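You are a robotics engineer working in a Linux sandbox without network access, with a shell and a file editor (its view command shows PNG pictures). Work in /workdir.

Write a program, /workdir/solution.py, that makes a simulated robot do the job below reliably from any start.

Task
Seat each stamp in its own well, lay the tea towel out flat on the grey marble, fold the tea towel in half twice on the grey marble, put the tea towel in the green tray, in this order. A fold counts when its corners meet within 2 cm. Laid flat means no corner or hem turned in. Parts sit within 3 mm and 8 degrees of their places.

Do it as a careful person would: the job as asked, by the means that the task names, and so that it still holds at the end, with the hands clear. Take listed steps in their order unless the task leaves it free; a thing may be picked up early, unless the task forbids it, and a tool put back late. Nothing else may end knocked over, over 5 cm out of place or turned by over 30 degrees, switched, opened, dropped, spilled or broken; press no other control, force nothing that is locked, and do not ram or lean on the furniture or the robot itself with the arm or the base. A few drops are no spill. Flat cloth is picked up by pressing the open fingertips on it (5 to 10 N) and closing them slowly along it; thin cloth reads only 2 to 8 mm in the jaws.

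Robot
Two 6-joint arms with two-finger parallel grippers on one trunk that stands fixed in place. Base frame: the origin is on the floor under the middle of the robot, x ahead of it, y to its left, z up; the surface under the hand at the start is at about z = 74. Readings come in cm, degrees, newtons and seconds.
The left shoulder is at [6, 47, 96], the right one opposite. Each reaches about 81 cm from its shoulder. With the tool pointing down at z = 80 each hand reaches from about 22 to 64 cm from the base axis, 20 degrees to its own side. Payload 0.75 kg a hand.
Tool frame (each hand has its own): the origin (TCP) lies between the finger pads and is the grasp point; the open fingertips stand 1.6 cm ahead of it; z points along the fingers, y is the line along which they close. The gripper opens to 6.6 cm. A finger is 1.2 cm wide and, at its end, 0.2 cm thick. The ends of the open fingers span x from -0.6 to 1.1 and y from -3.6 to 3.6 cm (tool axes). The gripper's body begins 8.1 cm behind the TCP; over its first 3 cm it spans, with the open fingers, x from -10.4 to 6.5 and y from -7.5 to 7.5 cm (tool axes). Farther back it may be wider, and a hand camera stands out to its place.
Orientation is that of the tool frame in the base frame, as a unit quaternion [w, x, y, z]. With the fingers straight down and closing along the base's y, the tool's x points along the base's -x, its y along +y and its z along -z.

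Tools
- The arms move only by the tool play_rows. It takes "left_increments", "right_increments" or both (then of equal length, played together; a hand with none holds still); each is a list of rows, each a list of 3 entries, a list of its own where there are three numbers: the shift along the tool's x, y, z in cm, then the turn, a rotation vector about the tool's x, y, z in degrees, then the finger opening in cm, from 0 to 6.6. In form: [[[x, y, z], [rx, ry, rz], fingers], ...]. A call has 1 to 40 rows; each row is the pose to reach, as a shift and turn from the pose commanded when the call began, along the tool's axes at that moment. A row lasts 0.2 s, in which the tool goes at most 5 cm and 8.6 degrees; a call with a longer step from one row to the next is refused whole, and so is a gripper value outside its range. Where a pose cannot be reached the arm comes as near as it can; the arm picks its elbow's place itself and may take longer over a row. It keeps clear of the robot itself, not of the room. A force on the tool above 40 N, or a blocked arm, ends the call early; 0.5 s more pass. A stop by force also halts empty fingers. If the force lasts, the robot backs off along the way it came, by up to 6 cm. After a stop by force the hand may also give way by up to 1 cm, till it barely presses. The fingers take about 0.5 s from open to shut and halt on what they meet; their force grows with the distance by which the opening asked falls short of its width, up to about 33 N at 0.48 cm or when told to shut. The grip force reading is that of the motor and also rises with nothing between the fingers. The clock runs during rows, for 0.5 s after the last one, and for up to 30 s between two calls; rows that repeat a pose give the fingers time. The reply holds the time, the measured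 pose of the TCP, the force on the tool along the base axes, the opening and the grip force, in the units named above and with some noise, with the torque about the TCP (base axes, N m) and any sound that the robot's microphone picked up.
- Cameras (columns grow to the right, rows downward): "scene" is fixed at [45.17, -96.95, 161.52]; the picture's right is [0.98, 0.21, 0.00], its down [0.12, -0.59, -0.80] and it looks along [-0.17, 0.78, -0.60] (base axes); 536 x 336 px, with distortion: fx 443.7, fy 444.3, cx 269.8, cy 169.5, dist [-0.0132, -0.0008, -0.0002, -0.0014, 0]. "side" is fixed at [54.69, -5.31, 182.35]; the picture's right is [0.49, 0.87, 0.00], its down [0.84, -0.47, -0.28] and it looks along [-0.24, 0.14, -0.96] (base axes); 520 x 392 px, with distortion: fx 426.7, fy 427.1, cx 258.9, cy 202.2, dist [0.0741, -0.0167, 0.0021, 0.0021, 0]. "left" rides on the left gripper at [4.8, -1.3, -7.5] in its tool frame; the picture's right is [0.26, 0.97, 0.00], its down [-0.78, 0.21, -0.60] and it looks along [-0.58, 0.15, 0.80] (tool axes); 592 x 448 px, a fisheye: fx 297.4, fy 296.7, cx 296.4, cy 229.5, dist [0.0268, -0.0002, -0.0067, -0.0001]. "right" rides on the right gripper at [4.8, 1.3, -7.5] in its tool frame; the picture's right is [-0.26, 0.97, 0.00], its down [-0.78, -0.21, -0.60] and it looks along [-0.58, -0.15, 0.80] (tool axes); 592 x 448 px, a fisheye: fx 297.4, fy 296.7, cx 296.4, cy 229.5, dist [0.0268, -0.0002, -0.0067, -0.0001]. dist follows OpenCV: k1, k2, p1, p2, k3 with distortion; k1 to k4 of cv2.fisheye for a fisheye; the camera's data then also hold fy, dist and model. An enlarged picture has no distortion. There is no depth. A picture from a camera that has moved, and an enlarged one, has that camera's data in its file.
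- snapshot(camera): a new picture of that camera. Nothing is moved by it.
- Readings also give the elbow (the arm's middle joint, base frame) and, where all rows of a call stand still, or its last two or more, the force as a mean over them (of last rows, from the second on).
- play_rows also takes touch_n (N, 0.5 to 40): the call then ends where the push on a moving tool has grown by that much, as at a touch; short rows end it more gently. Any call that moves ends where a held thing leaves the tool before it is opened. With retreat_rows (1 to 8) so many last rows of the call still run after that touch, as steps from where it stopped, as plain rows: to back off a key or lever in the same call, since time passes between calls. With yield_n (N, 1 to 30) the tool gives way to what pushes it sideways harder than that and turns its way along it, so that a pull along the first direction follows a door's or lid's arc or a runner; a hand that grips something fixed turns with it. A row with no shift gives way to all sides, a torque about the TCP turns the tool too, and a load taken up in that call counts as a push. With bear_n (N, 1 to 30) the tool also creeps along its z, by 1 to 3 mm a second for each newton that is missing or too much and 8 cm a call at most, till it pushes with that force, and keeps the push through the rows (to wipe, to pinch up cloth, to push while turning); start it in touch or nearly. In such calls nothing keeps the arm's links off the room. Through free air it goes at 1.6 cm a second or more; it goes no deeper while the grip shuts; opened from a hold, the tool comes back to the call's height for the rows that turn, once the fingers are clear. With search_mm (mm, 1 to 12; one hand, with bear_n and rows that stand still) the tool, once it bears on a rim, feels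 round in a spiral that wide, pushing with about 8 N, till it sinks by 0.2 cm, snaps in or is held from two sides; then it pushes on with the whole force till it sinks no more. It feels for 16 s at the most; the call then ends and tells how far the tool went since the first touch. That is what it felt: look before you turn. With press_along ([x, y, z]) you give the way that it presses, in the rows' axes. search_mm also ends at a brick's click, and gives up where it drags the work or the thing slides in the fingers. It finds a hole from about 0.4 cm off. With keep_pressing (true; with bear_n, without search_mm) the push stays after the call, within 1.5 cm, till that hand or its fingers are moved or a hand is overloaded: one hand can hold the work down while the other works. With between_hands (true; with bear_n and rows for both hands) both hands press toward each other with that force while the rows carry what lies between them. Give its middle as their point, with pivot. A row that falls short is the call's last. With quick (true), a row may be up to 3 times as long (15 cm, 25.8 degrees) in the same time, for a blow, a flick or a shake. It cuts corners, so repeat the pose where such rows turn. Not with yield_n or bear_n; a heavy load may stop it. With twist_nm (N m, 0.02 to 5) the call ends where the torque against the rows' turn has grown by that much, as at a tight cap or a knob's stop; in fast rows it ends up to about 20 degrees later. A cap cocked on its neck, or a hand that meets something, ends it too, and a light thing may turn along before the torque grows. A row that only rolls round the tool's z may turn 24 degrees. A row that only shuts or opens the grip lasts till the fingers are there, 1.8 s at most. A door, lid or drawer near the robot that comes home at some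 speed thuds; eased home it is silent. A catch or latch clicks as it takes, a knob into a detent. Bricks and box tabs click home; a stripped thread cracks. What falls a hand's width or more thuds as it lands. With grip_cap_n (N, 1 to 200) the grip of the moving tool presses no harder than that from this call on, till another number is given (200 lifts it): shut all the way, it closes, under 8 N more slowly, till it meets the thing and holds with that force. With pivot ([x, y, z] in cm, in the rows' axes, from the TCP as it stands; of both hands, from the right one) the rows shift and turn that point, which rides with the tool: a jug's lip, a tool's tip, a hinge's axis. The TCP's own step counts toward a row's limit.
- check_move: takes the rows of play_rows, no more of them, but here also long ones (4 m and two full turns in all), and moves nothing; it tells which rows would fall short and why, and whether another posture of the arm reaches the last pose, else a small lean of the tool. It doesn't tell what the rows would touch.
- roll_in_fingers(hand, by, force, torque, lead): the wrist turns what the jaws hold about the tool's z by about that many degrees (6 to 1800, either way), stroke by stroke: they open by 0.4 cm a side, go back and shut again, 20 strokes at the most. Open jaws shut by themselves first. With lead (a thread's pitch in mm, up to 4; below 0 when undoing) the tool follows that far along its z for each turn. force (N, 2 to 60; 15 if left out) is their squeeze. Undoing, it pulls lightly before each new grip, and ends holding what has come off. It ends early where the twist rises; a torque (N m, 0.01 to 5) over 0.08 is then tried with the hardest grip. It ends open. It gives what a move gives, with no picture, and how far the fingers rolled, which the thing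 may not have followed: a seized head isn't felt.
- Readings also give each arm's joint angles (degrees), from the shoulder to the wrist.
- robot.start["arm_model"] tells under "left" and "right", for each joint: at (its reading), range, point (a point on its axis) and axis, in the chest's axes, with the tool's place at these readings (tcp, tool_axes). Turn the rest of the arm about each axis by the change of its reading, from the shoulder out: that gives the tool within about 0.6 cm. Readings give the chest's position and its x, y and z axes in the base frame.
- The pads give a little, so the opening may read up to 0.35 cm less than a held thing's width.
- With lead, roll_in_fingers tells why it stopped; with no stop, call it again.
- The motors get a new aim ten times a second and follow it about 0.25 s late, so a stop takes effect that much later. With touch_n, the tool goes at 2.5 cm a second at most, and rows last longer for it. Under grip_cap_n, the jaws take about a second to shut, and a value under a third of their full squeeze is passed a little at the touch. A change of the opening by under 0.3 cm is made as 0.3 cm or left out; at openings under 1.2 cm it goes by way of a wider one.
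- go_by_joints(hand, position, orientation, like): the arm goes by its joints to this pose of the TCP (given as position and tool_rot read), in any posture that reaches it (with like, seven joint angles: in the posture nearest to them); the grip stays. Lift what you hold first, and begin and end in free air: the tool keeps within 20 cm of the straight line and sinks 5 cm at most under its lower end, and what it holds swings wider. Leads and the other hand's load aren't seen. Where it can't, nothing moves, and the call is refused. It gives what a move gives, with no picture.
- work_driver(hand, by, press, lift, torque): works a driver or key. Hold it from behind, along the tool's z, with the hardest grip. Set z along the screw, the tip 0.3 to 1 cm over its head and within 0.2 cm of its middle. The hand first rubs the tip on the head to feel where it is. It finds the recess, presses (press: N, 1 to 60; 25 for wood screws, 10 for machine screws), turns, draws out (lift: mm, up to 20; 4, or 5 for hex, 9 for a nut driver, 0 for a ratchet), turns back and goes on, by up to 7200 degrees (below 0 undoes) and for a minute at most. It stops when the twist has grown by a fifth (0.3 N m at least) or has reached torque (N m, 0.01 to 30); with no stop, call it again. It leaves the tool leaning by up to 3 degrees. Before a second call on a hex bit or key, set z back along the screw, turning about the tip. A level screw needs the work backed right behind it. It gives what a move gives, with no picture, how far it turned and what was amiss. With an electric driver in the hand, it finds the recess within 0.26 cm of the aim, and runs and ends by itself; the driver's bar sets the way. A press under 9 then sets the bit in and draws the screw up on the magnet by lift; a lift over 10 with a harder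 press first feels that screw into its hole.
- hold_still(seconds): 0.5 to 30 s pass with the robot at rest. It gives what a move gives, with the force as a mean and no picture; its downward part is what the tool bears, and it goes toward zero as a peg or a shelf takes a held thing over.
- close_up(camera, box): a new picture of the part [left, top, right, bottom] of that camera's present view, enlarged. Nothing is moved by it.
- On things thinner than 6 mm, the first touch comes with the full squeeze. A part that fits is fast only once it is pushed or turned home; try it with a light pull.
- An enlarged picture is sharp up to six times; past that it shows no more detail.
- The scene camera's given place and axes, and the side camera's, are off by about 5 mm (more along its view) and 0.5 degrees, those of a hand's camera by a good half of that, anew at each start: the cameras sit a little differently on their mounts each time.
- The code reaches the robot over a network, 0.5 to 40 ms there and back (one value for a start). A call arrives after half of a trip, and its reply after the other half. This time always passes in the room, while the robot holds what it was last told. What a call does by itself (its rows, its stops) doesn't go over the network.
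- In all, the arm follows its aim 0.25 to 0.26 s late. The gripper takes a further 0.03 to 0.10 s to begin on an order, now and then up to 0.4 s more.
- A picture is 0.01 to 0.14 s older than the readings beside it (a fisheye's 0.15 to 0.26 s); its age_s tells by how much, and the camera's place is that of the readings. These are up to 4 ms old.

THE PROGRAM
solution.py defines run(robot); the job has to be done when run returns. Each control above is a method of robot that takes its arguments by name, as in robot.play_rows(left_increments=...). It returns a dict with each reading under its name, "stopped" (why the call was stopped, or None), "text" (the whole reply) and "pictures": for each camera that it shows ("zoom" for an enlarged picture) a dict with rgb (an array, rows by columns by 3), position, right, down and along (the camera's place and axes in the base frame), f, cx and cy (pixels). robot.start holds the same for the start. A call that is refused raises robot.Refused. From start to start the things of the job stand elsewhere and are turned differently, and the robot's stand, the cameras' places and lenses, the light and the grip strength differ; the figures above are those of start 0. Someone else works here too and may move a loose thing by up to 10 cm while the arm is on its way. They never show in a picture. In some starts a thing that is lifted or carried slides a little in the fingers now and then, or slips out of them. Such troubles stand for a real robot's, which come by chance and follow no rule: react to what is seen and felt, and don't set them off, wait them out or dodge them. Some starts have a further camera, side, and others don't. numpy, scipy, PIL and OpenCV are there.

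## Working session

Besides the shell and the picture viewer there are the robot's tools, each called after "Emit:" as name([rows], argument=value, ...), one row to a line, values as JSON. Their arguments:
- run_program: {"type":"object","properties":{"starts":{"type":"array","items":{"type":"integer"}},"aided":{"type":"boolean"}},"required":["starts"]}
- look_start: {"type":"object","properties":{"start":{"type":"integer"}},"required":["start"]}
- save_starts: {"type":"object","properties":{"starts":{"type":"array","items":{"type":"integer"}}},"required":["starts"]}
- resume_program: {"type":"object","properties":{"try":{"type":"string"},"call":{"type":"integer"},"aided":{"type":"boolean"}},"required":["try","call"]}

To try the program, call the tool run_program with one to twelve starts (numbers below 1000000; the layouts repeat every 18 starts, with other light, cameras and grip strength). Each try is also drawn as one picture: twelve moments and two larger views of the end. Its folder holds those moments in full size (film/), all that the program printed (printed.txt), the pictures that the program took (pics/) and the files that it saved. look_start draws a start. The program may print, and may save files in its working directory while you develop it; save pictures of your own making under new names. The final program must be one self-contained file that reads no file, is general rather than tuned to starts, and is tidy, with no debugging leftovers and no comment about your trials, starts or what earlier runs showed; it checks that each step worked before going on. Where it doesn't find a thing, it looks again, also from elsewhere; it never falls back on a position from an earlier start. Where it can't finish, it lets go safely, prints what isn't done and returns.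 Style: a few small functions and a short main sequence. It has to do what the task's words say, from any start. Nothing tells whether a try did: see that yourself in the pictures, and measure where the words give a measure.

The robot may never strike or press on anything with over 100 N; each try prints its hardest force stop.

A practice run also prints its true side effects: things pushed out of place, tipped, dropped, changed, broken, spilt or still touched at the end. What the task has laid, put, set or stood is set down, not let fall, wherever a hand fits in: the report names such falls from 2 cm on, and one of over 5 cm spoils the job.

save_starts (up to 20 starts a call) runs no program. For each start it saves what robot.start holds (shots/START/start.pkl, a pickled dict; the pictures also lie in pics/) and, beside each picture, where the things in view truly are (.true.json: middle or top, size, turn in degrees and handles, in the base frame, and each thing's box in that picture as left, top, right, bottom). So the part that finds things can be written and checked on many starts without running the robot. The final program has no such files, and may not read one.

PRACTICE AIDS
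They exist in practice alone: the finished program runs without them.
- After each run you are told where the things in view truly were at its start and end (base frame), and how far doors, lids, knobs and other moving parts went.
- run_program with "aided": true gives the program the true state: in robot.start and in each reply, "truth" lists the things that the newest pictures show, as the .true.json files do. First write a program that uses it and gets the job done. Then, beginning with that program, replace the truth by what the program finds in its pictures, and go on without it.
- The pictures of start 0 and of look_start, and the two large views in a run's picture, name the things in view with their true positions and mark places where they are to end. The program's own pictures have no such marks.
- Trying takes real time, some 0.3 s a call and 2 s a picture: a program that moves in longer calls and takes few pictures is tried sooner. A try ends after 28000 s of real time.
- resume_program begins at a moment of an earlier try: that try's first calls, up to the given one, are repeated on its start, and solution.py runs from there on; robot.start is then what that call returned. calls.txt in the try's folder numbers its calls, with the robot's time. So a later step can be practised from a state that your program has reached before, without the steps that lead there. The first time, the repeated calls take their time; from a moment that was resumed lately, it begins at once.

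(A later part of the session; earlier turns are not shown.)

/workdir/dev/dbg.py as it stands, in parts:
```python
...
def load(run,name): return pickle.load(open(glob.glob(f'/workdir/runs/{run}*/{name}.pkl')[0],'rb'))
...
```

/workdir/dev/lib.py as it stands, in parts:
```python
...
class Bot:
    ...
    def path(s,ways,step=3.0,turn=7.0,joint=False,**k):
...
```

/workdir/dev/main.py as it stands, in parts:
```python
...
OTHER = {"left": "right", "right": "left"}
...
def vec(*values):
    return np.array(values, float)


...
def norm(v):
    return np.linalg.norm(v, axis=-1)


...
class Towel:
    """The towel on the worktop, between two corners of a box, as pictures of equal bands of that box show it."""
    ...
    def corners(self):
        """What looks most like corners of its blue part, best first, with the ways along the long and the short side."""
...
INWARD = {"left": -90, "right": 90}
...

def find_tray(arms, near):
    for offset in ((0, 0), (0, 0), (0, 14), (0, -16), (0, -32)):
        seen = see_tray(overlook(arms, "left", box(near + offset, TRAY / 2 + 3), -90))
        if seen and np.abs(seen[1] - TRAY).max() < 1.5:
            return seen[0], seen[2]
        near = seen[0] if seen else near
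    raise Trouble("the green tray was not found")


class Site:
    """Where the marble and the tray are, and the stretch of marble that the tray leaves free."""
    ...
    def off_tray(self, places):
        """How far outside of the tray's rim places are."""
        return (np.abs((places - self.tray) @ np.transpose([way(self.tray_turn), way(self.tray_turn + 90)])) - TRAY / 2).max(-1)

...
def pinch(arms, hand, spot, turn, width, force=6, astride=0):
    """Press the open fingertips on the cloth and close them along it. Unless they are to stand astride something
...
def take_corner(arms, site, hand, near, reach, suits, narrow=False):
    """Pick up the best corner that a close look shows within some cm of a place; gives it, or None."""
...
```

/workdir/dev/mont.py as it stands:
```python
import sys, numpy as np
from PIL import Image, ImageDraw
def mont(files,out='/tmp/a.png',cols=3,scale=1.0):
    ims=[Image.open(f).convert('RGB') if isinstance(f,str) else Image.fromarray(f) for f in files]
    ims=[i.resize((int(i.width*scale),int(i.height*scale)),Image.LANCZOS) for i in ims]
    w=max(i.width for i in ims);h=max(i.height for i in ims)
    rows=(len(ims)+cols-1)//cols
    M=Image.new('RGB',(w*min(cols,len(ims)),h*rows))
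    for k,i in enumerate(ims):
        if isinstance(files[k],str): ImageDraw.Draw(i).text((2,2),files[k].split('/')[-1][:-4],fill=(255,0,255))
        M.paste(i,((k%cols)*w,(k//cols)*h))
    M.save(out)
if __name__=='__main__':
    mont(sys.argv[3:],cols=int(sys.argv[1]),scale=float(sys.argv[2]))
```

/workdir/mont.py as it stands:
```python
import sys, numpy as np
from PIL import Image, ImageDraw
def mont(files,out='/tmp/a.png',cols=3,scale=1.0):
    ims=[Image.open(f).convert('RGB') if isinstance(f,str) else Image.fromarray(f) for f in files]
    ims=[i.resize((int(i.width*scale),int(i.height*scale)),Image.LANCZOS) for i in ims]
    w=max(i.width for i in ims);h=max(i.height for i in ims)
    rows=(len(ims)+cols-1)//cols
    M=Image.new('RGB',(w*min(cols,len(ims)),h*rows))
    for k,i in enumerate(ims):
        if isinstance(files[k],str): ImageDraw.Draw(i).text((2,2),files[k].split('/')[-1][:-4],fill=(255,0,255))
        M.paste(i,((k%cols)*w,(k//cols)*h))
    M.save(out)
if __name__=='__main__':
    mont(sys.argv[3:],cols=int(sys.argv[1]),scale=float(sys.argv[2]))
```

```bash
cd /workdir; for d in runs/051* runs/052*; do echo == $d; grep -E "pinch|lift" $d/log.txt | cut -c1-120 | sed -E 's/\[\[.*//' | paste - - | awk '{$1="";print}' | cut -c1-170 | head -8; done
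```

```text
== runs/051_start13
 pinch left spot [42.35 4.17] miss [ 0.27 -0.11 0.31] lean 1 w 2.8 gap 0.0 nearest c0 2.7 [89s/145] lift left False [0.0]
 pinch left spot [42.81 4.07] miss [0.22 0.01 0.47] lean 1 w 3.3 gap 0.07 nearest c0 3.8 [110s/208] lift left False [0.07]
 pinch left spot [43.56 2.3 ] miss [-0.03 -0.13 0.5 ] lean 4 w 4.0 gap 0.0 nearest c0 3.7 [127s/251] lift left False [0.0]
 pinch left spot [37. 29.17] miss [ 0. -0.1 0.13] lean 0 w 4.0 gap 0.0 nearest c2 2.0 [142s/276] lift left False [0.0]
 pinch left spot [37.29 29.24] miss [ 0.26 -0.13 0.1 ] lean 1 w 2.8 gap 0.76 nearest c2 1.8 [174s/324] lift left True [0.23]
 pinch right spot [39.51 0.5 ] miss [0.11 0.32 0.24] lean 1 w 2.8 gap 0.81 nearest c0 1.6 [213s/447] lift right True [0.21]
 pinch left spot [28.03 20.97] miss [ 0.42 -0.06 0.17] lean 1 w 2.8 gap 0.0 nearest c1 1.3 [260s/598] lift left False [0.0]
 pinch left spot [27.47 20.57] miss [ 0.15 -0.1 0.15] lean 1 w 3.3 gap 0.25 nearest c1 1.2 [278s/658] lift left True [0.25]
== runs/051_start2
== runs/051_start8
 pinch left spot [31.5 17.5] miss [ 0.17 -0.12 0.21] lean 1 w 4.0 gap 0.21 nearest c2 3.1 [86s/131] lift left True [0.21]
 pinch right spot [43.86 6.82] miss [0.49 0.65 0.54] lean 24 w 2.8 gap 0.0 nearest c0 3.9 [120s/229] lift right False [0.0]
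 pinch right spot [45.92 5.14] miss [0.62 0.63 0.46] lean 22 w 3.3 gap 0.23 nearest c0 4.7 [141s/290] lift right True [0.23]
 pinch left spot [32.78 13.74] miss [ 0.21 -0.29 0.18] lean 1 w 2.8 gap 0.34 nearest c1 2.3 [187s/430] lift left True [0.34]
 pinch left spot [55.97 22.63] miss [ 0.19 -0.17 0.46] lean 1 w 2.8 gap 0.4 nearest c1 2.3 [234s/578] lift left True [0.36]
 pinch right spot [37.45 10.47] miss [0.1 0.81 0.46] lean 22 w 2.8 gap 0.25 nearest c3 1.0 [264s/680] lift right True [0.25]
 pinch left spot [33.11 13.73] miss [0.02 0.08 0.19] lean 1 w 2.8 gap 0.74 nearest c2 1.6 [307s/842] lift left True [0.21]
 pinch left spot [33.72 -1.55] miss [-0.11 -0.29 0.36] lean 1 w 2.8 gap 0.0 nearest c1 0.6 [353s/989] lift left False [0.0]
== runs/052_start0
 pinch left spot [38.8 33.3] miss [ 0.1 -0.1 0.2] lean 0 w 5.5 gap 0.29 nearest c2 2.9 [86s/168] lift left True [0.26]
 pinch raised the fingers met something beside the towel [214s/714] pinch left spot [29.1 13.2] miss [ 0.3 -0.2 0.3] lean 1 w 3.4 gap 0.29 nearest c3 2.5
 lift left True [0.29] [301s/1126] pinch right spot [33.8 9.7] miss [-0.1 0.4 0.6] lean 17 w 3.4 gap 0.17 nearest c2 3.2
 lift right True [0.17]
== runs/052_start1
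 pinch left spot [41.9 19.7] miss [0.3 0. 0.2] lean 1 w 3.4 gap 0.07 nearest c0 5.2 [84s/166] lift left False [0.02]
 pinch left spot [42.8 18.8] miss [ 0.2 -0.2 0.2] lean 1 w 4.2 gap 0.18 nearest c0 5.5 [108s/227] lift left False [0.0]
 pinch left spot [44.2 17.9] miss [ 0.3 -0.1 0.3] lean 1 w 5.0 gap 0.0 nearest c0 6.5 [125s/264] lift left False [0.0]
 pinch left spot [34. 41.8] miss [ 0.6 -0.2 0.2] lean 2 w 3.4 gap 0.24 nearest c2 1.0 [141s/307] lift left True [0.24]
 pinch left spot [34.9 14. ] miss [ 0.3 -0.1 0.2] lean 1 w 3.4 gap 0.73 nearest c0 2.4 [255s/722] lift left True [0.2]
== runs/052_start13
 pinch left spot [37.3 28.6] miss [ 0.2 -0.2 0.3] lean 1 w 3.4 gap 0.21 nearest c2 1.5 [81s/151] lift left True [0.18]
 pinch right spot [34.8 -0.2] miss [-0. 0.4 0.2] lean 1 w 3.4 gap 0.3 nearest c0 6.0 [115s/283] lift right True [0.3]
 pinch left spot [47.4 22.6] miss [ 0.1 -0.1 0.2] lean 1 w 3.4 gap 0.25 nearest c1 2.2 [164s/468] lift left True [0.25]
 pinch right spot [50.1 -6.4] miss [0.4 0.2 0.2] lean 10 w 3.4 gap 0.81 nearest c0 3.5 [208s/601] lift right True [0.76]
 pinch left spot [49.5 33.3] miss [ 0.1 -0.2 0.2] lean 1 w 3.4 gap 0.41 nearest c1 1.4 [227s/675] lift left True [0.23]
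== runs/052_start3
 pinch left spot [42.3 5. ] miss [ 0.3 -0.2 0.2] lean 1 w 3.4 gap 0.3 nearest c0 3.3 [88s/170] lift left True [0.27]
 pinch right spot [31. 4.8] miss [0.2 0.2 0.2] lean 1 w 3.4 gap 0.27 nearest c2 1.2 [141s/357] lift right True [0.27]
 pinch left spot [44.6 21.2] miss [ 0.2 -0.2 0.1] lean 1 w 3.4 gap 0.23 nearest c3 3.0 [201s/582] lift left True [0.23]
 pinch right spot [49.7 -3.5] miss [0.5 0.1 0.3] lean 15 w 3.4 gap 0.23 nearest c2 1.3 [252s/740] lift right True [0.23]
 pinch left spot [51.7 31.7] miss [ 0.2 -0.2 0.1] lean 1 w 3.4 gap 0.23 nearest c3 2.6 [271s/812] lift left True [0.23]
== runs/052_start4
 pinch left spot [35.1 25.4] miss [ 0.1 -0.1 0.3] lean 0 w 3.4 gap 0.38 nearest c2 1.3 [86s/168] lift left True [0.35]
 pinch right spot [30.4 6. ] miss [0.1 0.2 0.1] lean 1 w 3.4 gap 0.26 nearest c0 2.8 [126s/314] lift right True [0.26]
 pinch left spot [45.7 25.6] miss [ 0.2 -0.2 0.2] lean 1 w 3.4 gap 0.29 nearest c1 1.5 [176s/545] lift left True [0.26]
 pinch left spot [50.9 35.1] miss [ 0.3 -0.2 0.2] lean 1 w 3.4 gap 0.35 nearest c1 1.6 [224s/698] lift left True [0.29]
 pinch right spot [27.3 1. ] miss [0.2 0.2 0.1] lean 1 w 3.4 gap 0.26 nearest c3 2.1 [265s/866] lift right True [0.23]
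 pinch left spot [43.3 24.8] miss [ 0.1 -0.2 0.2] lean 1 w 3.4 gap 0.26 nearest c2 1.5 [311s/1102] lift left True [0.26]
== runs/052_start5
 pinch left spot [43.4 3.2] miss [ 0.3 -0.1 0.1] lean 1 w 3.4 gap 0.89 nearest c0 2.7 [86s/162] lift left True [0.24]
 pinch right spot [25.2 7.3] miss [0.2 0.2 0.2] lean 1 w 3.4 gap 0.32 nearest c2 0.9 [149s/381] lift right True [0.27]
 pinch left spot [47.6 23.8] miss [ 0.1 -0.1 0.1] lean 0 w 3.4 gap 0.3 nearest c3 2.6 [208s/595] lift left True [0.3]
 pinch right spot [36.5 -6.3] miss [0.1 0.1 0.2] lean 0 w 3.2 gap 0.24 nearest c1 11.6 [278s/815] pinch left spot [36.5 33. ] miss [0.3 0.1 0. ] lean 0 w 3.2 gap 0.32 nea
 lift left right True [0.3, 0.24] [319s/937] pinch left spot [37.4 13.1] miss [0.4 0. 0.1] lean 1 w 6.0 gap 0.95 nearest c1 20.3
 lift left True [0.78]
== runs/052_start8
 pinch left spot [31.3 18. ] miss [ 0.1 -0.2 0.2] lean 1 w 3.4 gap 0.29 nearest c2 2.7 [84s/155] lift left True [0.27]
 pinch right spot [33.4 1. ] miss [0.2 0.3 0.3] lean 1 w 3.4 gap 0.44 nearest c0 5.1 [127s/298] lift right True [0.21]
 pinch left spot [51. 9.9] miss [ 0.2 -0.2 0.2] lean 1 w 3.4 gap 0.27 nearest c1 1.2 [176s/469] lift left True [0.25]
 pinch left spot [51.3 22.5] miss [ 0.1 -0.1 0.3] lean 1 w 3.4 gap 0.21 nearest c1 1.5 [220s/605] lift left True [0.21]
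 pinch right spot [29.4 6.2] miss [0.1 0.3 0.1] lean 1 w 3.4 gap 0.34 nearest c3 2.2 [280s/833] lift right True [0.32]
 pinch left spot [49.8 14.4] miss [ 0.1 -0.1 0.3] lean 0 w 3.4 gap 0.3 nearest c2 1.0 [336s/1055] lift left True [0.29]
== runs/052_start9
 pinch left spot [40.4 10.1] miss [ 0.3 -0.1 0.2] lean 1 w 3.4 gap 0.0 nearest c0 3.8 [79s/134] lift left False [0.0]
 pinch left spot [41.6 9.2] miss [ 0.1 -0.1 0.2] lean 1 w 4.2 gap 0.62 nearest c0 4.0 [101s/212] lift left True [0.2]
 pinch right spot [41.4 0.7] miss [-0. 0.5 0.2] lean 5 w 3.4 gap 0.43 nearest c1 1.9 [138s/342] lift right True [0.35]
 pinch left spot [44.7 29.4] miss [ 0.1 -0.1 -0.2] lean 1 w 3.4 gap 0.27 nearest c3 2.7 [184s/509] lift left True [0.27]
 pinch left spot [31.6 -0.4] miss [ 0.1 -0.2 0.2] lean 1 w 3.4 gap 0.23 nearest c2 0.9 [229s/636] lift left True [0.23]
 pinch right spot [34.8 0.3] miss [-0. 0.5 0.2] lean 1 w 3.4 gap 0.39 nearest c0 4.5 [262s/777] lift right True [0.39]
 pinch left spot [33.3 23.6] miss [-0. -0.3 0. ] lean 1 w 3.4 gap 0.27 nearest c1 9.4 [311s/996] lift left True [0.27]
```

```bash
cd /workdir; python3 dev/brief.py runs/071_start{6,9,10,11,16,2,1} | cut -c1-230; F=""; for s in 6 9 11; do F="$F $(ls runs/071_start$s/dbg/*.jpg | head -10)"; done; python3 dev/mont.py 10 0.7 $F
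```

```text
runs/071_start6 
  66s SURVEY 0.22 mis17.47 17.47 z[0.0,0.0,0.0,2.7] | L:c0@2.0/w3.4/l1 ok[0.3]; 0.68,1,18; none; none; none; none; none; 
  !no trailing corner of the towel was found; starting anew
  
  219s SURVEY 0.32 mis11.57 11.18 z[4.3,0.4,0.0,0.0] | 
  !FAILED Trouble('the towel could not be laid flat')
  END 219 /589
runs/071_start9 
  65s SURVEY 0.2 mis17.76 17.76 z[0.0,0.0,0.0,3.3] | L:c0@3.9/w3.4/l1 MISS[0.0]; L:c0@2.5/w4.2/l1 ok[0.2]; 0.78,1,36; none; none; none; none; none; 
  !no trailing corner of the towel was found; starting anew
  
  241s SURVEY 0.26 mis14.43 12.46 z[1.9,0.1,0.0,0.4] | 
  !FAILED Trouble('the towel could not be laid flat')
  END 241 /612
runs/071_start10 
  68s SURVEY 0.21 mis17.57 16.28 z[0.0,0.0,0.0,3.4] | L:c0@4.3/w3.4/l1 MISS[0.0]; L:c0@4.8/w4.2/l1 MISS[0.0]; L:c0@4.5/w5.0/l1 MISS[0.0]; none; R:c0@2.5/w3.4/l17 ok[0.24]; 0.86,1,42; L:c2@0.8/w3.4/l0 ok[0.29]; 0.87,1,-66; span47.7
  232s SURVEY 0.53 mis7.39 7.29 z[1.9,0.1,0.0,0.4] | L:c1@1.5/w3.4/l0 ok[0.29]; 0.76,-1,-126; span40.7; 
  284s SURVEY 0.97 mis0.69 12.31 z[0.0,0.0,0.0,0.0] | L:c0@20.5/w3.4/l3 ok[0.24]; 
  !near end [28.1  14.81] expected [28.96  9.38]
  
  !near end [26.78 14.2 ] expected [29.3   9.65]
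  
  !near end [27.22 12.77] expected [28.78  9.84]
  
  !note: 356.6 play_rows ["right hand out of reach, approached as far as the arm can: row 1 (row 1: the arm would
  
  !FAILED Trouble('the fingers met something beside the towel')
  END 357 None
runs/071_start11 
  66s SURVEY 0.2 mis17.91 17.91 z[0.0,0.0,0.0,3.7] | L:c0@2.2/w3.4/l1 ok[0.24]; 0.83,1,24; none; none; none; none; none; 
  !no trailing corner of the towel was found; starting anew
  
  220s SURVEY 0.29 mis13.43 12.5 z[5.0,0.0,0.0,0.1] | 
  !FAILED Trouble('the towel could not be laid flat')
  END 220 /589
runs/071_start16 
  66s SURVEY 0.21 mis18.35 18.35 z[0.0,0.0,0.0,2.0] | L:c0@4.1/w3.4/l0 MISS[0.06]; L:c0@5.1/w4.2/l1 MISS[0.0]; L:c0@3.2/w5.0/l1 ok[0.19]; 0.88,1,42; R:c2@0.4/w3.4/l1 ok[0.26]; 0.79,1,12; span48.1; 
  199s SURVEY 0.52 mis8.75 8.75 z[0.0,0.1,1.5,0.0] | L:c3@1.9/w3.4/l1 ok[0.26]; 0.49,-1,-132; span40.7; 
  251s SURVEY 0.96 mis1.3 12.34 z[0.0,0.0,0.0,0.7] | L:c3@19.3/w3.4/l3 ok[0.26]; 
  !near end [28.84  9.23] expected [28.08  9.47]
  R:c1@20.6/w3.4/l12 ok[0.22]; L:c3@21.9/w6.4/l1 ok[0.38]; R:c3@11.0/w6.4/l9 ok[0.42]; 
  ![412.6s/1112s] shut left at [39.31 12.16 76.34] off [ 0.15 -0.22  0.44] F[-16.1, 9.2, 8.2] gap 0.32 q[ 33  59 
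  
  !shut [[26.7,0.5,74.2],[25.4,1.9,74.1],[24.3,1.7,75.0],[27.3,1.6,74.6]] 76.7 MAX 3.0 01/23 1.9 3.0 03/12 1.3 1.
  ok[0.29]; 
  !end [[51.8,40.0,74.6],[50.3,39.1,74.7],[50.7,38.8,75.6],[51.4,41.2,74.8]] 77.2 MAX 2.6 01/23 1.8 2.6 03/12 1.3
  
  !tray  {'centre': [41.1, 46.8, 75.1], 'yaw': -93.0, 'tilt': 0, 'foot_top_z': [74.0, 76.2]}
  END 414 /1114
runs/071_start2 
  68s SURVEY 0.2 mis16.75 16.41 z[0.0,0.0,0.0,2.5] | L:c0@3.1/w3.4/l1 ok[0.11]; 0.58,1,30; 
  !the towel slipped out of the fingers; starting anew
  
  114s SURVEY 0.19 mis19.46 19.46 z[0.0,6.7,-6.9,-5.4] | 
  !FAILED Trouble('the towel could not be laid flat')
  END 114 /278
runs/071_start1 
  65s SURVEY 0.21 mis19.04 19.04 z[0.0,0.0,0.0,1.5] | L:c0@2.3/w3.4/l1 ok[0.26]; 0.83,1,30; R:c2@0.9/w3.4/l1 ok[0.22]; 0.93,1,12; span48.2; 
  164s SURVEY 0.51 mis8.61 8.61 z[0.9,0.1,0.1,0.0] | L:c3@2.0/w3.4/l0 ok[0.22]; 0.76,-1,-132; span40.6; 
  215s SURVEY 0.96 mis0.83 12.18 z[2.8,0.0,0.9,0.0] | L:c3@19.2/w3.4/l0 ok[0.24]; 
  !near end [33.61 13.1 ] expected [35.97  8.09]
  
  !near end [33.02 10.91] expected [36.61  7.98]
  R:c0@15.7/w3.4/l17 ok[0.26]; R:c1@17.2/w6.4/l11 ok[0.33]; L:c1@8.5/w6.4/l1 ok[0.48]; 
  ![382.9s/949s] shut left at [41.06 14.11 76.31] off [ 0.05 -0.14  0.4 ] F[-16.6, 7.4, 8.5] gap 0.31 q[ 30  57  
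  
  !shut [[24.9,20.0,74.1],[29.8,20.6,75.2],[32.5,22.2,74.1],[31.2,24.3,74.8]] 77.2 MAX 7.9 01/23 5.1 2.6 03/12 7.
  ok[0.26]; 
  !end [[33.0,50.0,74.7],[31.2,54.3,74.8],[30.4,46.8,74.5],[29.4,56.8,74.5]] 78.8 MAX 10.0 01/23 4.7 10.0 03/12 7
  
  !tray  {'centre': [39.2, 56.6, 75.1], 'yaw': -83.0, 'tilt': 0, 'foot_top_z': [74.0, 76.2]}
  END 384 /954
```

View /tmp/a.png

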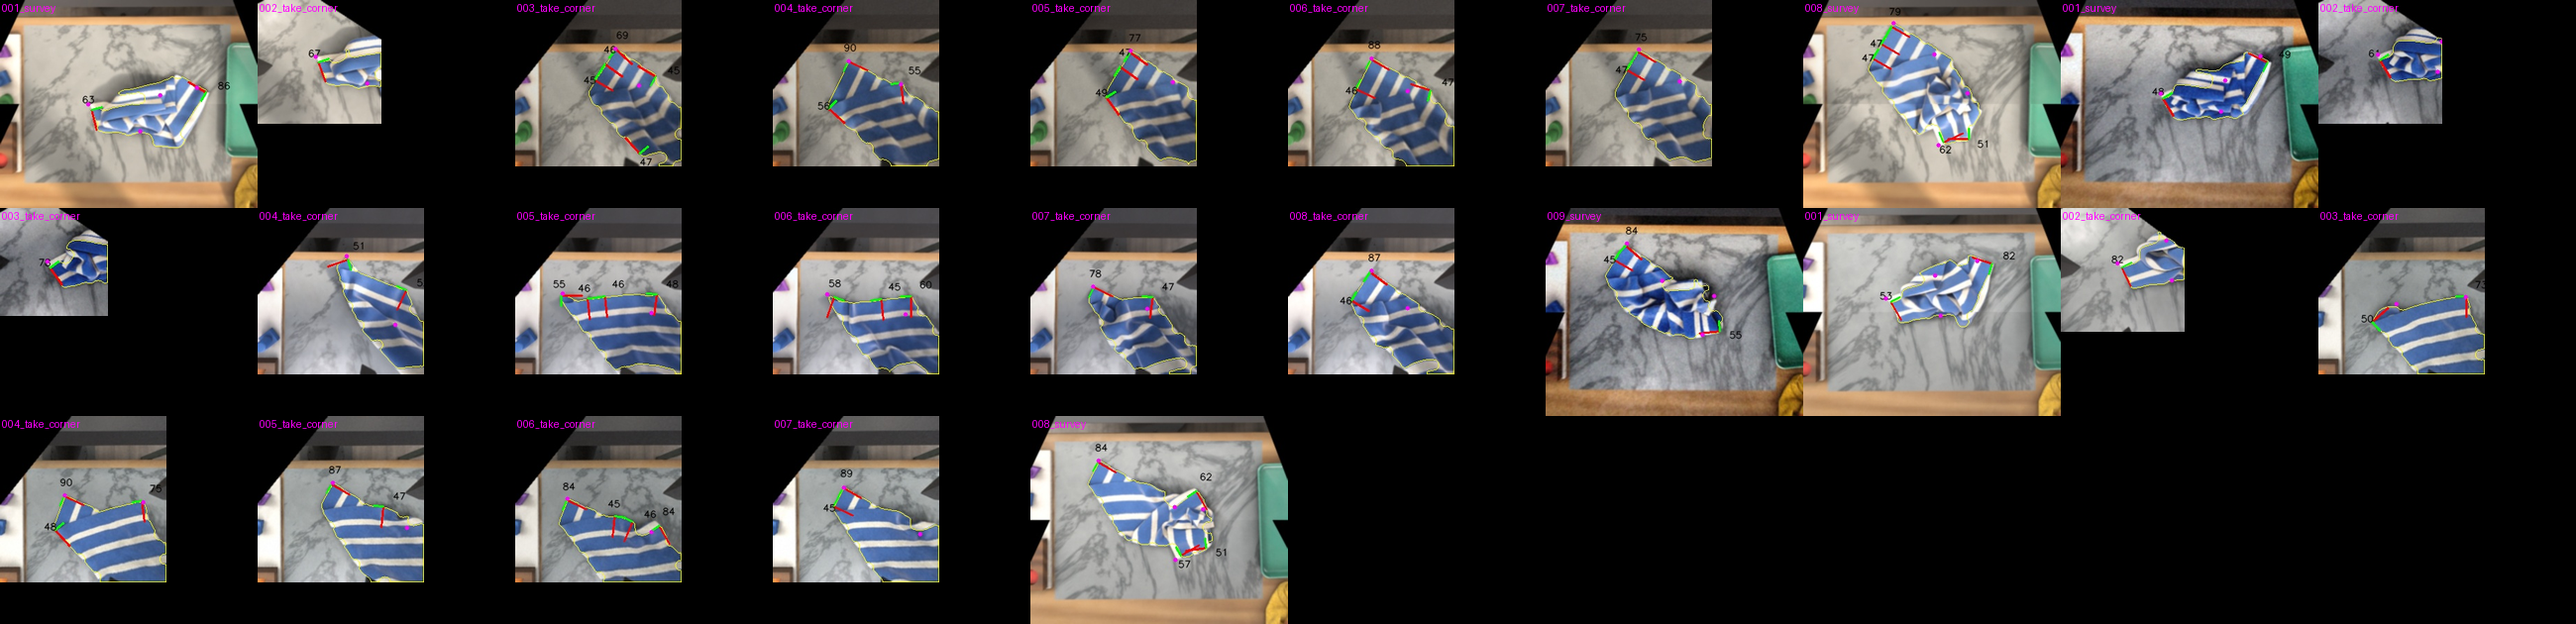

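```bash
cd /workdir; tail -9 runs/072_start12/log.txt | cut -c1-330; echo; grep -A40 "CHECKPOINT flat" runs/072_start6/log.txt | grep -E "see_folded|pinch|let_go|slide" | cut -c1-300; cat > /tmp/cnt.py <<'E'
import sys,glob,pickle; sys.path.insert(0,'/workdir/dev')
from main import *
for d in sorted(glob.glob('/workdir/runs/072_start*')):
    out=[]
    for f in sorted(glob.glob(d+'/dbg/*take_corner.jpg')):
        p=pickle.load(open(f[:-16]+'.pkl','rb'))
        if abs(p['high'][0]-p['low'][0]-40)>0.1: continue
        T=Towel(p['pic'],p['low'],p['high']); c=np.array(p['towel']['own_corners'])[:,:2]
        b=[k for k in T.corners() if norm(c-k.place).min()<1.8]
        out.append('%3d%s(c%d %.0f,%.0f)'%(100*b[0].score,'+-'[b[0].sense<0],norm(c-b[0].place).argmin(),*b[0].place) if b else '   none')
    print(d[-7:],*out)
E
python3 /tmp/cnt.py; python3 dev/mont.py 4 1.1 $(ls runs/072_start2/dbg/*.jpg | tail -9 | head -6) $(ls runs/072_start12/dbg/*.jpg | tail -4 | sed -n '1p;4p')
```

```text
[298s/1272] lift right True [0.24] [[23.3,29.7,74.2],[28.3,-10.4,74.1],[59.7,-7.1,74.4],[54.7,33.3,74.1]] 0.93 top 77.2
[316s/1382] let_go left right [[26.8,-9.7,74.3],[26.6,-8.8,74.1],[26.3,22.6,74.1],[25.6,21.8,74.1]] 0.5 top 75.4
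[321s/1392] see_folded sides [31.34 20.36 31.49 20.99] misfit 1.26 [[26.8,-9.7,74.3],[26.6,-8.8,74.1],[26.3,22.6,74.1],[25.6,21.8,74.1]] 0.5 top 75.4 MAX 32.3 01/23 0.9 1.1 03/12 31.5 31.4
CHECKPOINT half call 199 time 322.5
[340s/1467] pinch left spot [47.1  6.5] miss [0.  0.  0.2] lean 1 w 6.4 gap 0.43 nearest c1 23.7
[341s/1471] lift left True [0.41] [[29.3,-9.6,74.3],[29.0,-8.7,74.1],[28.6,22.5,74.1],[27.9,21.8,74.1]] 0.46 top 76.9
   note: 346.9 play_rows ['right hand out of reach, approached as far as the arm can: row 14 (row 14: the arm would meet the other arm; short by 0.4 cm and 9.0 degrees)']
[349s] pinch raised the fingers met something beside the towel
FAILED Trouble('the fingers met something beside the towel')

[251s/1326] slide right [27.3  16.51] [[22.0,31.4,74.7],[28.5,-10.4,74.2],[59.4,-7.2,74.9],[52.8,36.5,74.1]] 0.98 top 75.0
[272s/1367] slide right [27.58 10.44] [[21.5,30.4,74.7],[28.6,-10.4,74.2],[59.4,-7.3,74.8],[52.1,36.4,74.1]] 0.97 top 75.4
[306s/1476] pinch left spot [53.9 14.3] miss [ 0.1 -0.   0.1] lean 1 w 3.4 gap 0.3 nearest c3 20.3
[329s/1584] pinch right spot [27.6  9.8] miss [ 0.  -0.   0.2] lean 15 w 3.4 gap 0.28 nearest c1 20.3
[348s/1678] let_go left right [[27.0,-9.5,74.6],[27.1,-9.0,74.1],[25.5,22.4,74.1],[25.3,21.8,74.4]] 0.5 top 75.1
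[354s/1688] see_folded sides [31.29 20.84 31.34 20.85] misfit 1.25 [[27.0,-9.5,74.6],[27.1,-9.0,74.1],[25.5,22.4,74.1],[25.3,21.8,74.4]] 0.5 top 75.1 MAX 31.9 01/23 0.7 0.7 03/12 31.3 31.4
[369s/1727] pinch left spot [46.4  7.6] miss [-0.1 -0.1  0.3] lean 1 w 6.4 gap 0.32 nearest c1 23.8
[391s/1826] pinch right spot [28.6  6.8] miss [-0.1 -0.1  0.2] lean 9 w 6.4 gap 0.41 nearest c1 12.8
[406s/1922] let_go left right [[25.7,1.6,74.1],[25.2,2.0,74.3],[23.9,2.1,74.1],[24.9,1.5,74.7]] 0.26 top 75.8
[413s/1931] see_folded sides [20.47 16.76 20.94 15.76] misfit 1.28 [[25.7,1.6,74.1],[25.2,2.0,74.3],[23.9,2.1,74.1],[24.9,1.5,74.7]] 0.26 top 75.8 MAX 1.9 01/23 0.7 1.3 03/12 1.0 1.3
_start0  68+(c2 33,-5)  74+(c2 34,-5)
_start1  61-(c2 29,6)  62-(c2 33,10)  89+(c2 30,4)
start10  75-(c2 27,8)  73-(c2 32,14)  81-(c2 29,6)  79-(c2 34,12)  71-(c2 28,6)  68-(c2 32,11)  77-(c2 29,9)  79-(c2 34,15)  78+(c2 30,-2)
start11  50+(c2 27,-1)  58+(c2 30,1)  92-(c2 27,1)  90-(c2 30,6)  89-(c2 26,2)  89-(c2 29,8)  94-(c2 28,2)  87-(c2 30,7)  33-(c2 35,3)  37-(c2 37,5)
start12  85+(c2 25,-0)
start15  73-(c1 35,10)  64-(c1 39,13)  84-(c2 37,7)  80-(c2 41,11)  68-(c1 31,10)  71-(c1 35,14)  63+(c2 45,6)    none  35-(c2 34,8)  31-(c2 37,11)
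start16  71-(c2 31,1)  73-(c2 33,6)  84-(c2 26,4)  87-(c2 30,8)  61-(c2 31,10)    none  88-(c2 26,5)  88-(c2 30,10)  85-(c2 27,5)  88-(c2 31,9)
start17  88-(c2 27,2)  87-(c2 32,6)  79-(c1 36,21)  74-(c2 36,2)  77-(c2 28,-1)  78-(c2 30,3)  67-(c2 34,-5)  70-(c2 35,-2)  78+(c2 20,9)  68+(c2 25,13)
_start2    none    none    none
_start6  70-(c1 29,19)  66-(c2 32,-1)  88+(c2 34,-8)  90+(c2 34,-5)
_start8  88-(c2 33,-1)  90-(c2 35,3)  84-(c2 35,-3)  89-(c2 37,1)    none
_start9  61-(c2 28,7)  57-(c2 32,12)  59-(c2 30,4)  50-(c1 42,16)  58-(c2 27,6)
```

View /tmp/a.png

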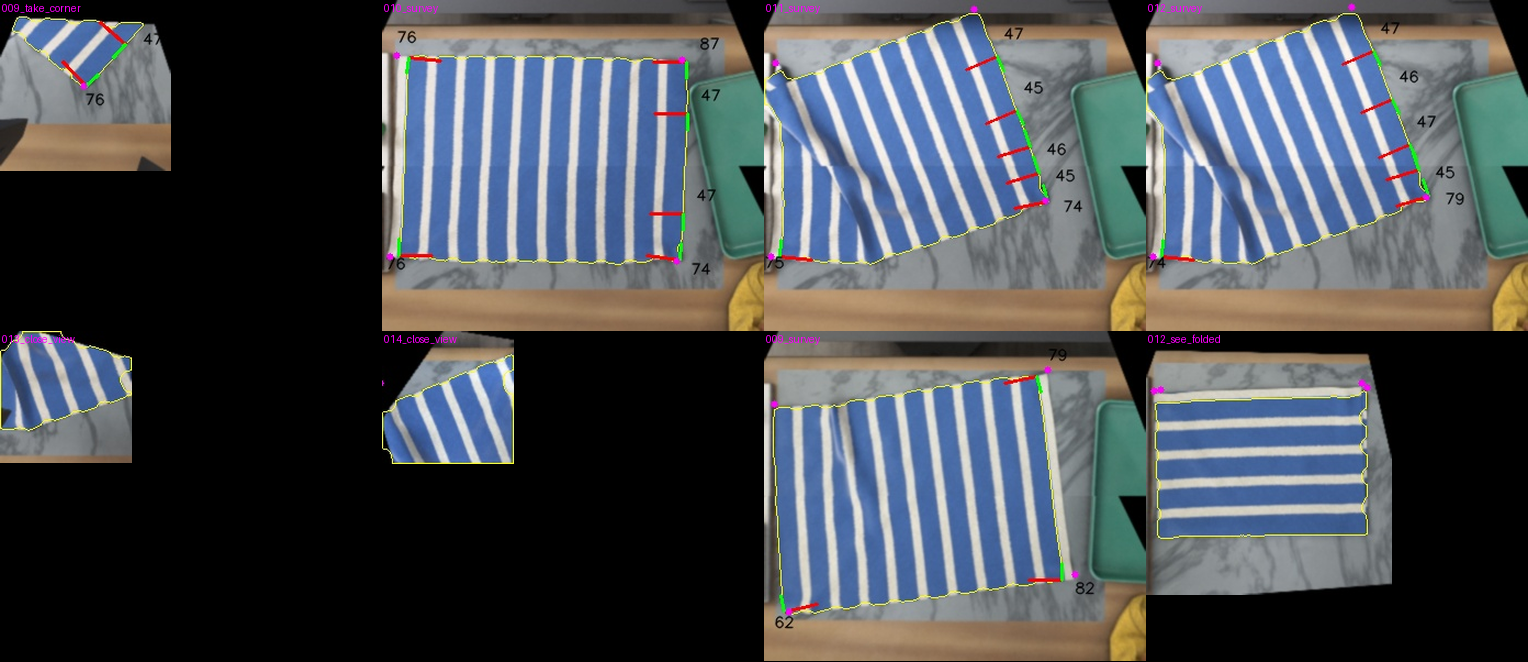

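```bash
cd /workdir; for r in 072_start2 071_start1; do grep -E "see_folded|pinch|let_go" runs/$r/log.txt | tail -9 | cut -c1-260; echo; done; python3 - <<'E'
import json,glob
for s in (100,101,102,109,110,116,108):
    f=glob.glob(f'/workdir/shots/{s}/**/*scene*.true.json',recursive=True)
    if not f: continue
    T=json.load(open(f[0])); T=T if isinstance(T,list) else T.get('things',T)
    print(s,s%18,[(t['name'],t.get('centre') or t.get('top'),t.get('size'),t.get('yaw')) for t in T if any(k in t['name'] for k in('board','holder','marble','tray','block','rack'))])
E
```

```text
[233s/1341] let_go left right [[55.1,-0.3,74.2],[55.7,43.3,74.4],[25.2,44.1,74.3],[24.6,0.7,74.1]] 0.97 top 75.3
[309s/1527] pinch left spot [51.9 20.1] miss [-0.1 -0.1  0.2] lean 1 w 3.4 gap 0.22 nearest c1 20.2
[331s/1626] pinch right spot [27.8 10.3] miss [-0.2 -0.1  0.3] lean 15 w 3.4 gap 0.26 nearest c3 10.3
[346s/1694] let_go left right [[56.1,22.8,74.5],[55.3,23.9,74.7],[24.0,23.4,74.5],[24.6,23.1,74.1]] 0.5 top 76.2
[352s/1704] see_folded sides [30.35 20.87 31.44 20.68] misfit 1.02 [[56.1,22.8,74.5],[55.3,23.9,74.7],[24.0,23.4,74.5],[24.6,23.1,74.1]] 0.5 top 76.2 MAX 32.1 01/23 1.4 0.8 03/12 31.5 31.3
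[368s/1741] pinch right spot [40.3  5.4] miss [0.2 0.  0.4] lean 17 w 6.4 gap 0.44 nearest c3 22.4
[388s/1863] pinch left spot [40.2 23.2] miss [-0.2 -0.2  0.2] lean 1 w 6.4 gap 0.44 nearest c3 11.9
[402s/1942] let_go left right [[23.7,20.1,74.1],[25.4,21.7,74.1],[25.6,23.8,74.3],[26.2,22.9,74.1]] 0.27 top 77.4
[408s/1949] see_folded sides [21.08 14.12 24.21 17.  ] misfit 1.7 [[23.7,20.1,74.1],[25.4,21.7,74.1],[25.6,23.8,74.3],[26.2,22.9,74.1]] 0.27 top 77.4 MAX 4.2 01/23 2.3 1.1 03/12 3.8 2.1

[206s/541] let_go left right [[26.4,45.1,76.9],[23.9,3.2,74.1],[54.8,1.5,75.0],[55.2,43.9,74.1]] 0.96 top 77.0
[235s/587] pinch left spot [52.8 23.6] miss [-0.2 -0.   0.1] lean 0 w 3.4 gap 0.24 nearest c3 19.2
[284s/710] pinch right spot [32.2 11.5] miss [0.  0.1 0.3] lean 17 w 3.4 gap 0.29 nearest c0 15.7
[299s/756] let_go left right [[20.9,17.2,74.1],[26.2,18.0,74.1],[55.4,14.5,74.1],[50.5,23.3,74.1]] 0.42 top 77.7
[305s/763] see_folded sides [28.87 18.69 31.25 18.44] misfit 3.99 [[20.9,17.2,74.1],[26.2,18.0,74.1],[55.4,14.5,74.1],[50.5,23.3,74.1]] 0.42 top 77.7 MAX 34.6 01/23 5.4 10.1 03/12 30.2 29.4
[325s/803] pinch right spot [38.1  4.7] miss [ 0.4 -0.   0.2] lean 11 w 6.4 gap 0.33 nearest c1 17.2
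[344s/858] pinch left spot [37.  20.2] miss [-0.1 -0.2  0.4] lean 1 w 6.4 gap 0.64 nearest c1 8.5
[363s/919] let_go left right [[24.6,20.3,74.1],[29.5,20.6,75.2],[32.4,22.2,74.1],[31.1,24.3,74.8]] 0.23 top 77.4
[369s/927] see_folded sides [18.11 17.17 20.98 13.95] misfit 2.99 [[24.6,20.3,74.1],[29.5,20.6,75.2],[32.4,22.2,74.1],[31.1,24.3,74.8]] 0.23 top 77.4 MAX 8.0 01/23 5.0 2.6 03/12 7.7 3.5

100 10 [('grey marble', [41.0, 15.0, 74.0], [50.0, 38.0], -90.0), ('towel tray', [41.4, 49.3, 74.4], [19.1, 25.6], -91.0), ('drying board', [40.5, -21.5, 74.5], [22.0, 33.0, 1.0], -90.0), ('stamp holder', [50.8, -21.5, 75.8], [20.8, 11.6, 1.7], -90.0), ('green tray', [41.4, 49.3, 75.1], [20.5, 27.0, 2.2], -91.0)]
101 11 [('grey marble', [41.0, 15.0, 74.0], [50.0, 38.0], -90.0), ('towel tray', [40.5, 49.0, 74.4], [19.1, 25.6], -88.0), ('drying board', [40.5, -21.5, 74.5], [22.0, 33.0, 1.0], -90.0), ('stamp holder', [50.8, -21.5, 75.8], [20.8, 11.6, 1.7], -90.0), ('green tray', [40.5, 49.0, 75.1], [20.5, 27.0, 2.2], -88.0)]
102 12 [('grey marble', [41.0, 15.0, 74.0], [50.0, 38.0], -90.0), ('towel tray', [40.1, 47.8, 74.4], [19.1, 25.6], -93.0), ('drying board', [40.5, -21.5, 74.5], [22.0, 33.0, 1.0], -90.0), ('stamp holder', [50.8, -21.5, 75.8], [20.8, 11.6, 1.7], -90.0), ('green tray', [40.1, 47.8, 75.1], [20.5, 27.0, 2.2], -93.0)]
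109 1 [('grey marble', [41.0, 25.0, 74.0], [50.0, 38.0], -90.0), ('towel tray', [39.2, 56.6, 74.4], [19.1, 25.6], -83.0), ('drying board', [40.5, -11.5, 74.5], [22.0, 33.0, 1.0], -90.0), ('stamp holder', [50.8, -11.5, 75.8], [20.8, 11.6, 1.7], -90.0), ('green tray', [39.2, 56.6, 75.1], [20.5, 27.0, 2.2], -83.0)]
110 2 [('grey marble', [41.0, 25.0, 74.0], [50.0, 38.0], -90.0), ('towel tray', [39.6, 56.6, 74.4], [19.1, 25.6], -78.0), ('drying board', [40.5, -11.5, 74.5], [22.0, 33.0, 1.0], -90.0), ('stamp holder', [50.8, -11.5, 75.8], [20.8, 11.6, 1.7], -90.0), ('green tray', [39.6, 56.6, 75.1], [20.5, 27.0, 2.2], -78.0)]
116 8 [('grey marble', [41.0, 5.0, 74.0], [50.0, 38.0], -90.0), ('towel tray', [40.8, 36.4, 74.4], [19.1, 25.6], -88.0), ('drying board', [40.5, -31.5, 74.5], [22.0, 33.0, 1.0], -90.0), ('green tray', [40.8, 36.4, 75.1], [20.5, 27.0, 2.2], -88.0), ('stamp holder', [50.8, -31.5, 75.8], [20.8, 11.6, 1.7], -90.0)]
108 0 [('grey marble', [41.0, 15.0, 74.0], [50.0, 38.0], -90.0), ('towel tray', [39.9, 46.5, 74.4], [19.1, 25.6], -97.0), ('drying board', [40.5, -21.5, 74.5], [22.0, 33.0, 1.0], -90.0), ('stamp holder', [50.8, -21.5, 75.8], [20.8, 11.6, 1.7], -90.0), ('green tray', [39.9, 46.5, 75.1], [20.5, 27.0, 2.2], -97.0)]
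```

```bash
cd /workdir; cp -r dev/src dev/src_072
cat dev/ed.py; cat dev/mock.py | head -70; cat > /tmp/clear.py <<'E'
import sys,glob,pickle,re; sys.path.insert(0,'/workdir/dev')
from main import *
for d in sorted(glob.glob('/workdir/runs/072_start*')):
    p=pickle.load(open(d+'/dbg/001.pkl','rb')); T=Towel(p['pic'],p['low'],p['high'])
    l=[x for x in open(d+'/log.txt') if 'find_tray' in x][0]; n=[float(x) for x in re.findall(r'-?\d+\.?\d*',l.split('find_tray')[1].replace('float64','').replace('float32',''))]
    s=Site.__new__(Site); s.tray=vec(*n[:2]); s.tray_turn=n[2]
    print(d[-7:],n[:3],s.off_tray(T.places).min().round(1))
E
python3 /tmp/clear.py
```

```text
def sub(f,a,b):
    s=open(f).read(); assert s.count(a)==1,(f,a,s.count(a)); open(f,'w').write(s.replace(a,b))
def between(f,a,b,new):
    s=open(f).read(); i=s.index(a); j=s.index(b,i) if b else len(s); open(f,'w').write(s[:i]+new+s[j:])
A,B,C,D,E,F,G=['dev/src/'+n+'.py' for n in('a_core','b_stampsee','c_stamps','d_clothsee','e_cloth','f_fold','g_run')]
"""kinematic dry run of the cloth motions"""
import sys; sys.path.insert(0,'/workdir/dev')
import main,pickle
from main import *
np.set_printoptions(precision=1,suppress=True,linewidth=200)
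def keepout(h,p):
    z=p[2]
    need=np.interp(z,[76,80,83,86],[25.3,24.2,22.6,12])
    if h=='left' and p[1]>=36: need=max(need,np.interp(z,[80,86,89,95],[27,22,20,12]))
    return need-p[0]
class Mock(Arms):
    def __init__(s):
        s.grip={h:OPEN for h in HANDS}; s.aim={}; s.sent={}; s.error={h:np.zeros(12) for h in HANDS}; s.sense={h:np.zeros(6) for h in HANDS}; s.read={}; s.moving=False; s.rows=0
        for h in HANDS: p=vec(26,-58*SIGN[h],104); s.aim[h]=s.sent[h]=inverse(h,p,upright(h,p))
    def joints(s,h): return s.aim[h]
    def gap(s,h): return max(s.grip[h],0.3)
    def command(s,h,q,b): return q
    def forget_aim(s,h): pass
    def recover_aim(s,h): pass
    def wait(s,*a): pass
    def check(s,rows):
        who=[f.f_code.co_name for f in (sys._getframe(k) for k in range(2,6) if k<len(__import__('inspect').stack())) if f.f_code.co_name not in('follow','carry','move','shift','<module>','<genexpr>')][:2]
        for h,R in rows.items():
            Q=np.vstack([s.sent[h],np.array(R)[:,:6]]); rm=np.minimum(Q-LIMITS[:,0],LIMITS[:,1]-Q); P=[forward(h,q) for q in Q]
            k,j=np.unravel_index(rm.argmin(),rm.shape)
            if rm.min()<2: print('   LIMIT',who,h,'joint',j+1,round(rm.min(),1),P[k][0])
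            ko=[keepout(h,p) for p,_ in P]
            if max(ko)>0: print('   KEEPOUT',who,h,round(max(ko),1),P[np.argmax(ko)][0])
            if len(R)>1 and np.abs(np.diff(Q,axis=0)).max()>40: k=np.abs(np.diff(Q,axis=0)).max(1).argmax(); print('   FLIP',who,h,Q[k],Q[k+1],P[k][0])
            o=OTHER[h]; PO=[forward(o,q) for q in np.array(rows[o])[:,:6]] if o in rows else [forward(o,s.sent[o])]*len(R)
            d=min(norm((p-R_.apply([0,0,10]))-(po-Ro.apply([0,0,10]))) for (p,R_),(po,Ro) in zip(P[1:],PO))
            if d<19 and h=='left': print('   NEAR',who,round(d,1))
            lean=max(np.degrees(np.arccos(min(1,-R_.apply([0,0,1])[2]))) for _,R_ in P)
            if lean>78: print('   lean',who,h,round(lean))
    def send(s,rows,**k):
        s.check(rows); s.rows+=max(map(len,rows.values()))
        for h in rows: s.sent[h],s.grip[h]=rows[h][-1][:6],rows[h][-1][6]
        return True
    def jump(s,h,p,R):
        q=inverse(h,p,R); s.sent[h]=q; s.check({h:[np.r_[q,0]]}); s.aim[h]=q; return True
    def look(s,*a): return None
def site_for(yc,turn=0):
    s=Site.__new__(Site); s.marble=vec(41,yc); s.tray=vec(40,yc+32.5); s.tray_turn=turn; s.edge=20; s.low=yc-25; s.middle=yc-1.5; return s
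class FakeTowel:
    def __init__(s,mid,size,ang=0,cs=()): s.mid,s.size,s.ang,s.cs=mid,vec(*size),ang,cs; s.places=s.outline=box(mid,s.size/2)[:,:2]
    def corners(s): return list(s.cs)
    def frame(s,f=90): return s.mid,s.size,way(f),way(f-90)
    def white_hem(s,c): return 1
    def hem_end(s): return 1
    def white_stripe(s,p,a): return p
    def stripe_way(s,p,r): return unit(r)
    def end_of(s,p,o): return p+o*(np.max((s.places-p)@o))
    def quadrilateral(s,f=90):
        a,c=way(f)*s.size.max()/2,way(f-90)*s.size.min()/2; return np.array([s.mid+a+c,s.mid-a+c,s.mid-a-c,s.mid+a-c])
def C(p,ang,sense): return Corner(0.9,vec(*p),way(ang),way(ang+90*sense),sense)
NEXT=[]
def take_corner(arms,site,hand,near,reach,suits=lambda c:True,narrow=False):
    c=NEXT.pop(0)
    if c is None: view_from_above(arms,hand,near,89+reach/2); return None
    view_from_above(arms,hand,near,89+reach/2); g=corner_grip(site,hand,c,3.4,narrow)
    if not g or not suits(c): print('   NOGRIP',hand,c.place,bool(g)); NEXT.insert(0,c); return None
    pinch(arms,hand,*g,3.4); lift(arms,hand); return c
main.take_corner=take_corner
main.overlook=lambda a,h,pts,yaw=0:a.jump(h,at(pts.mean(0)-[12,0,0],105),upright(h,at(pts.mean(0)-[12,0,0],105),-15))
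if __name__=='__main__':
  for yc in (15,25,5):
    print('yc',yc); a=Mock(); s=site_for(yc); low=s.low; lane=np.clip(low+3,-8,-2)
    A=C((40.5,yc-9-3*(yc==5)),35,1); B=C((50,low+35),-125,-1); T=C((32,lane+10),10,1) 
    NEXT[:]=[A]+[None]*9+[T,B]
    main.survey=lambda a,s:FakeTowel(vec(40,yc),(20,36),cs=[B])
_start0 [39.28, 46.64, -6.340187072753906] -1.7
_start1 [38.12, 56.35, 7.1250176429748535] 0.5
start10 [41.66, 49.16, -1.1232986450195312] 8.5
start11 [40.18, 48.9, 1.6602855920791626] 8.5
start12 [40.47, 47.14, -3.2397003173828125] 1.5
start15 [39.24, 49.09, -1.9749374389648438] 10.4
start16 [40.37, 46.73, -3.1798248291015625] 1.9
start17 [39.39, 48.23, -3.7640380859375] 2.2
_start2 [39.54, 56.62, 12.050804138183594] 2.6
_start6 [39.44, 48.63, -1.5481338500976562] 4.1
_start8 [41.05, 35.99, 1.7356780767440796] 5.7
_start9 [39.91, 47.93, 5.440342903137207] 2.9
```

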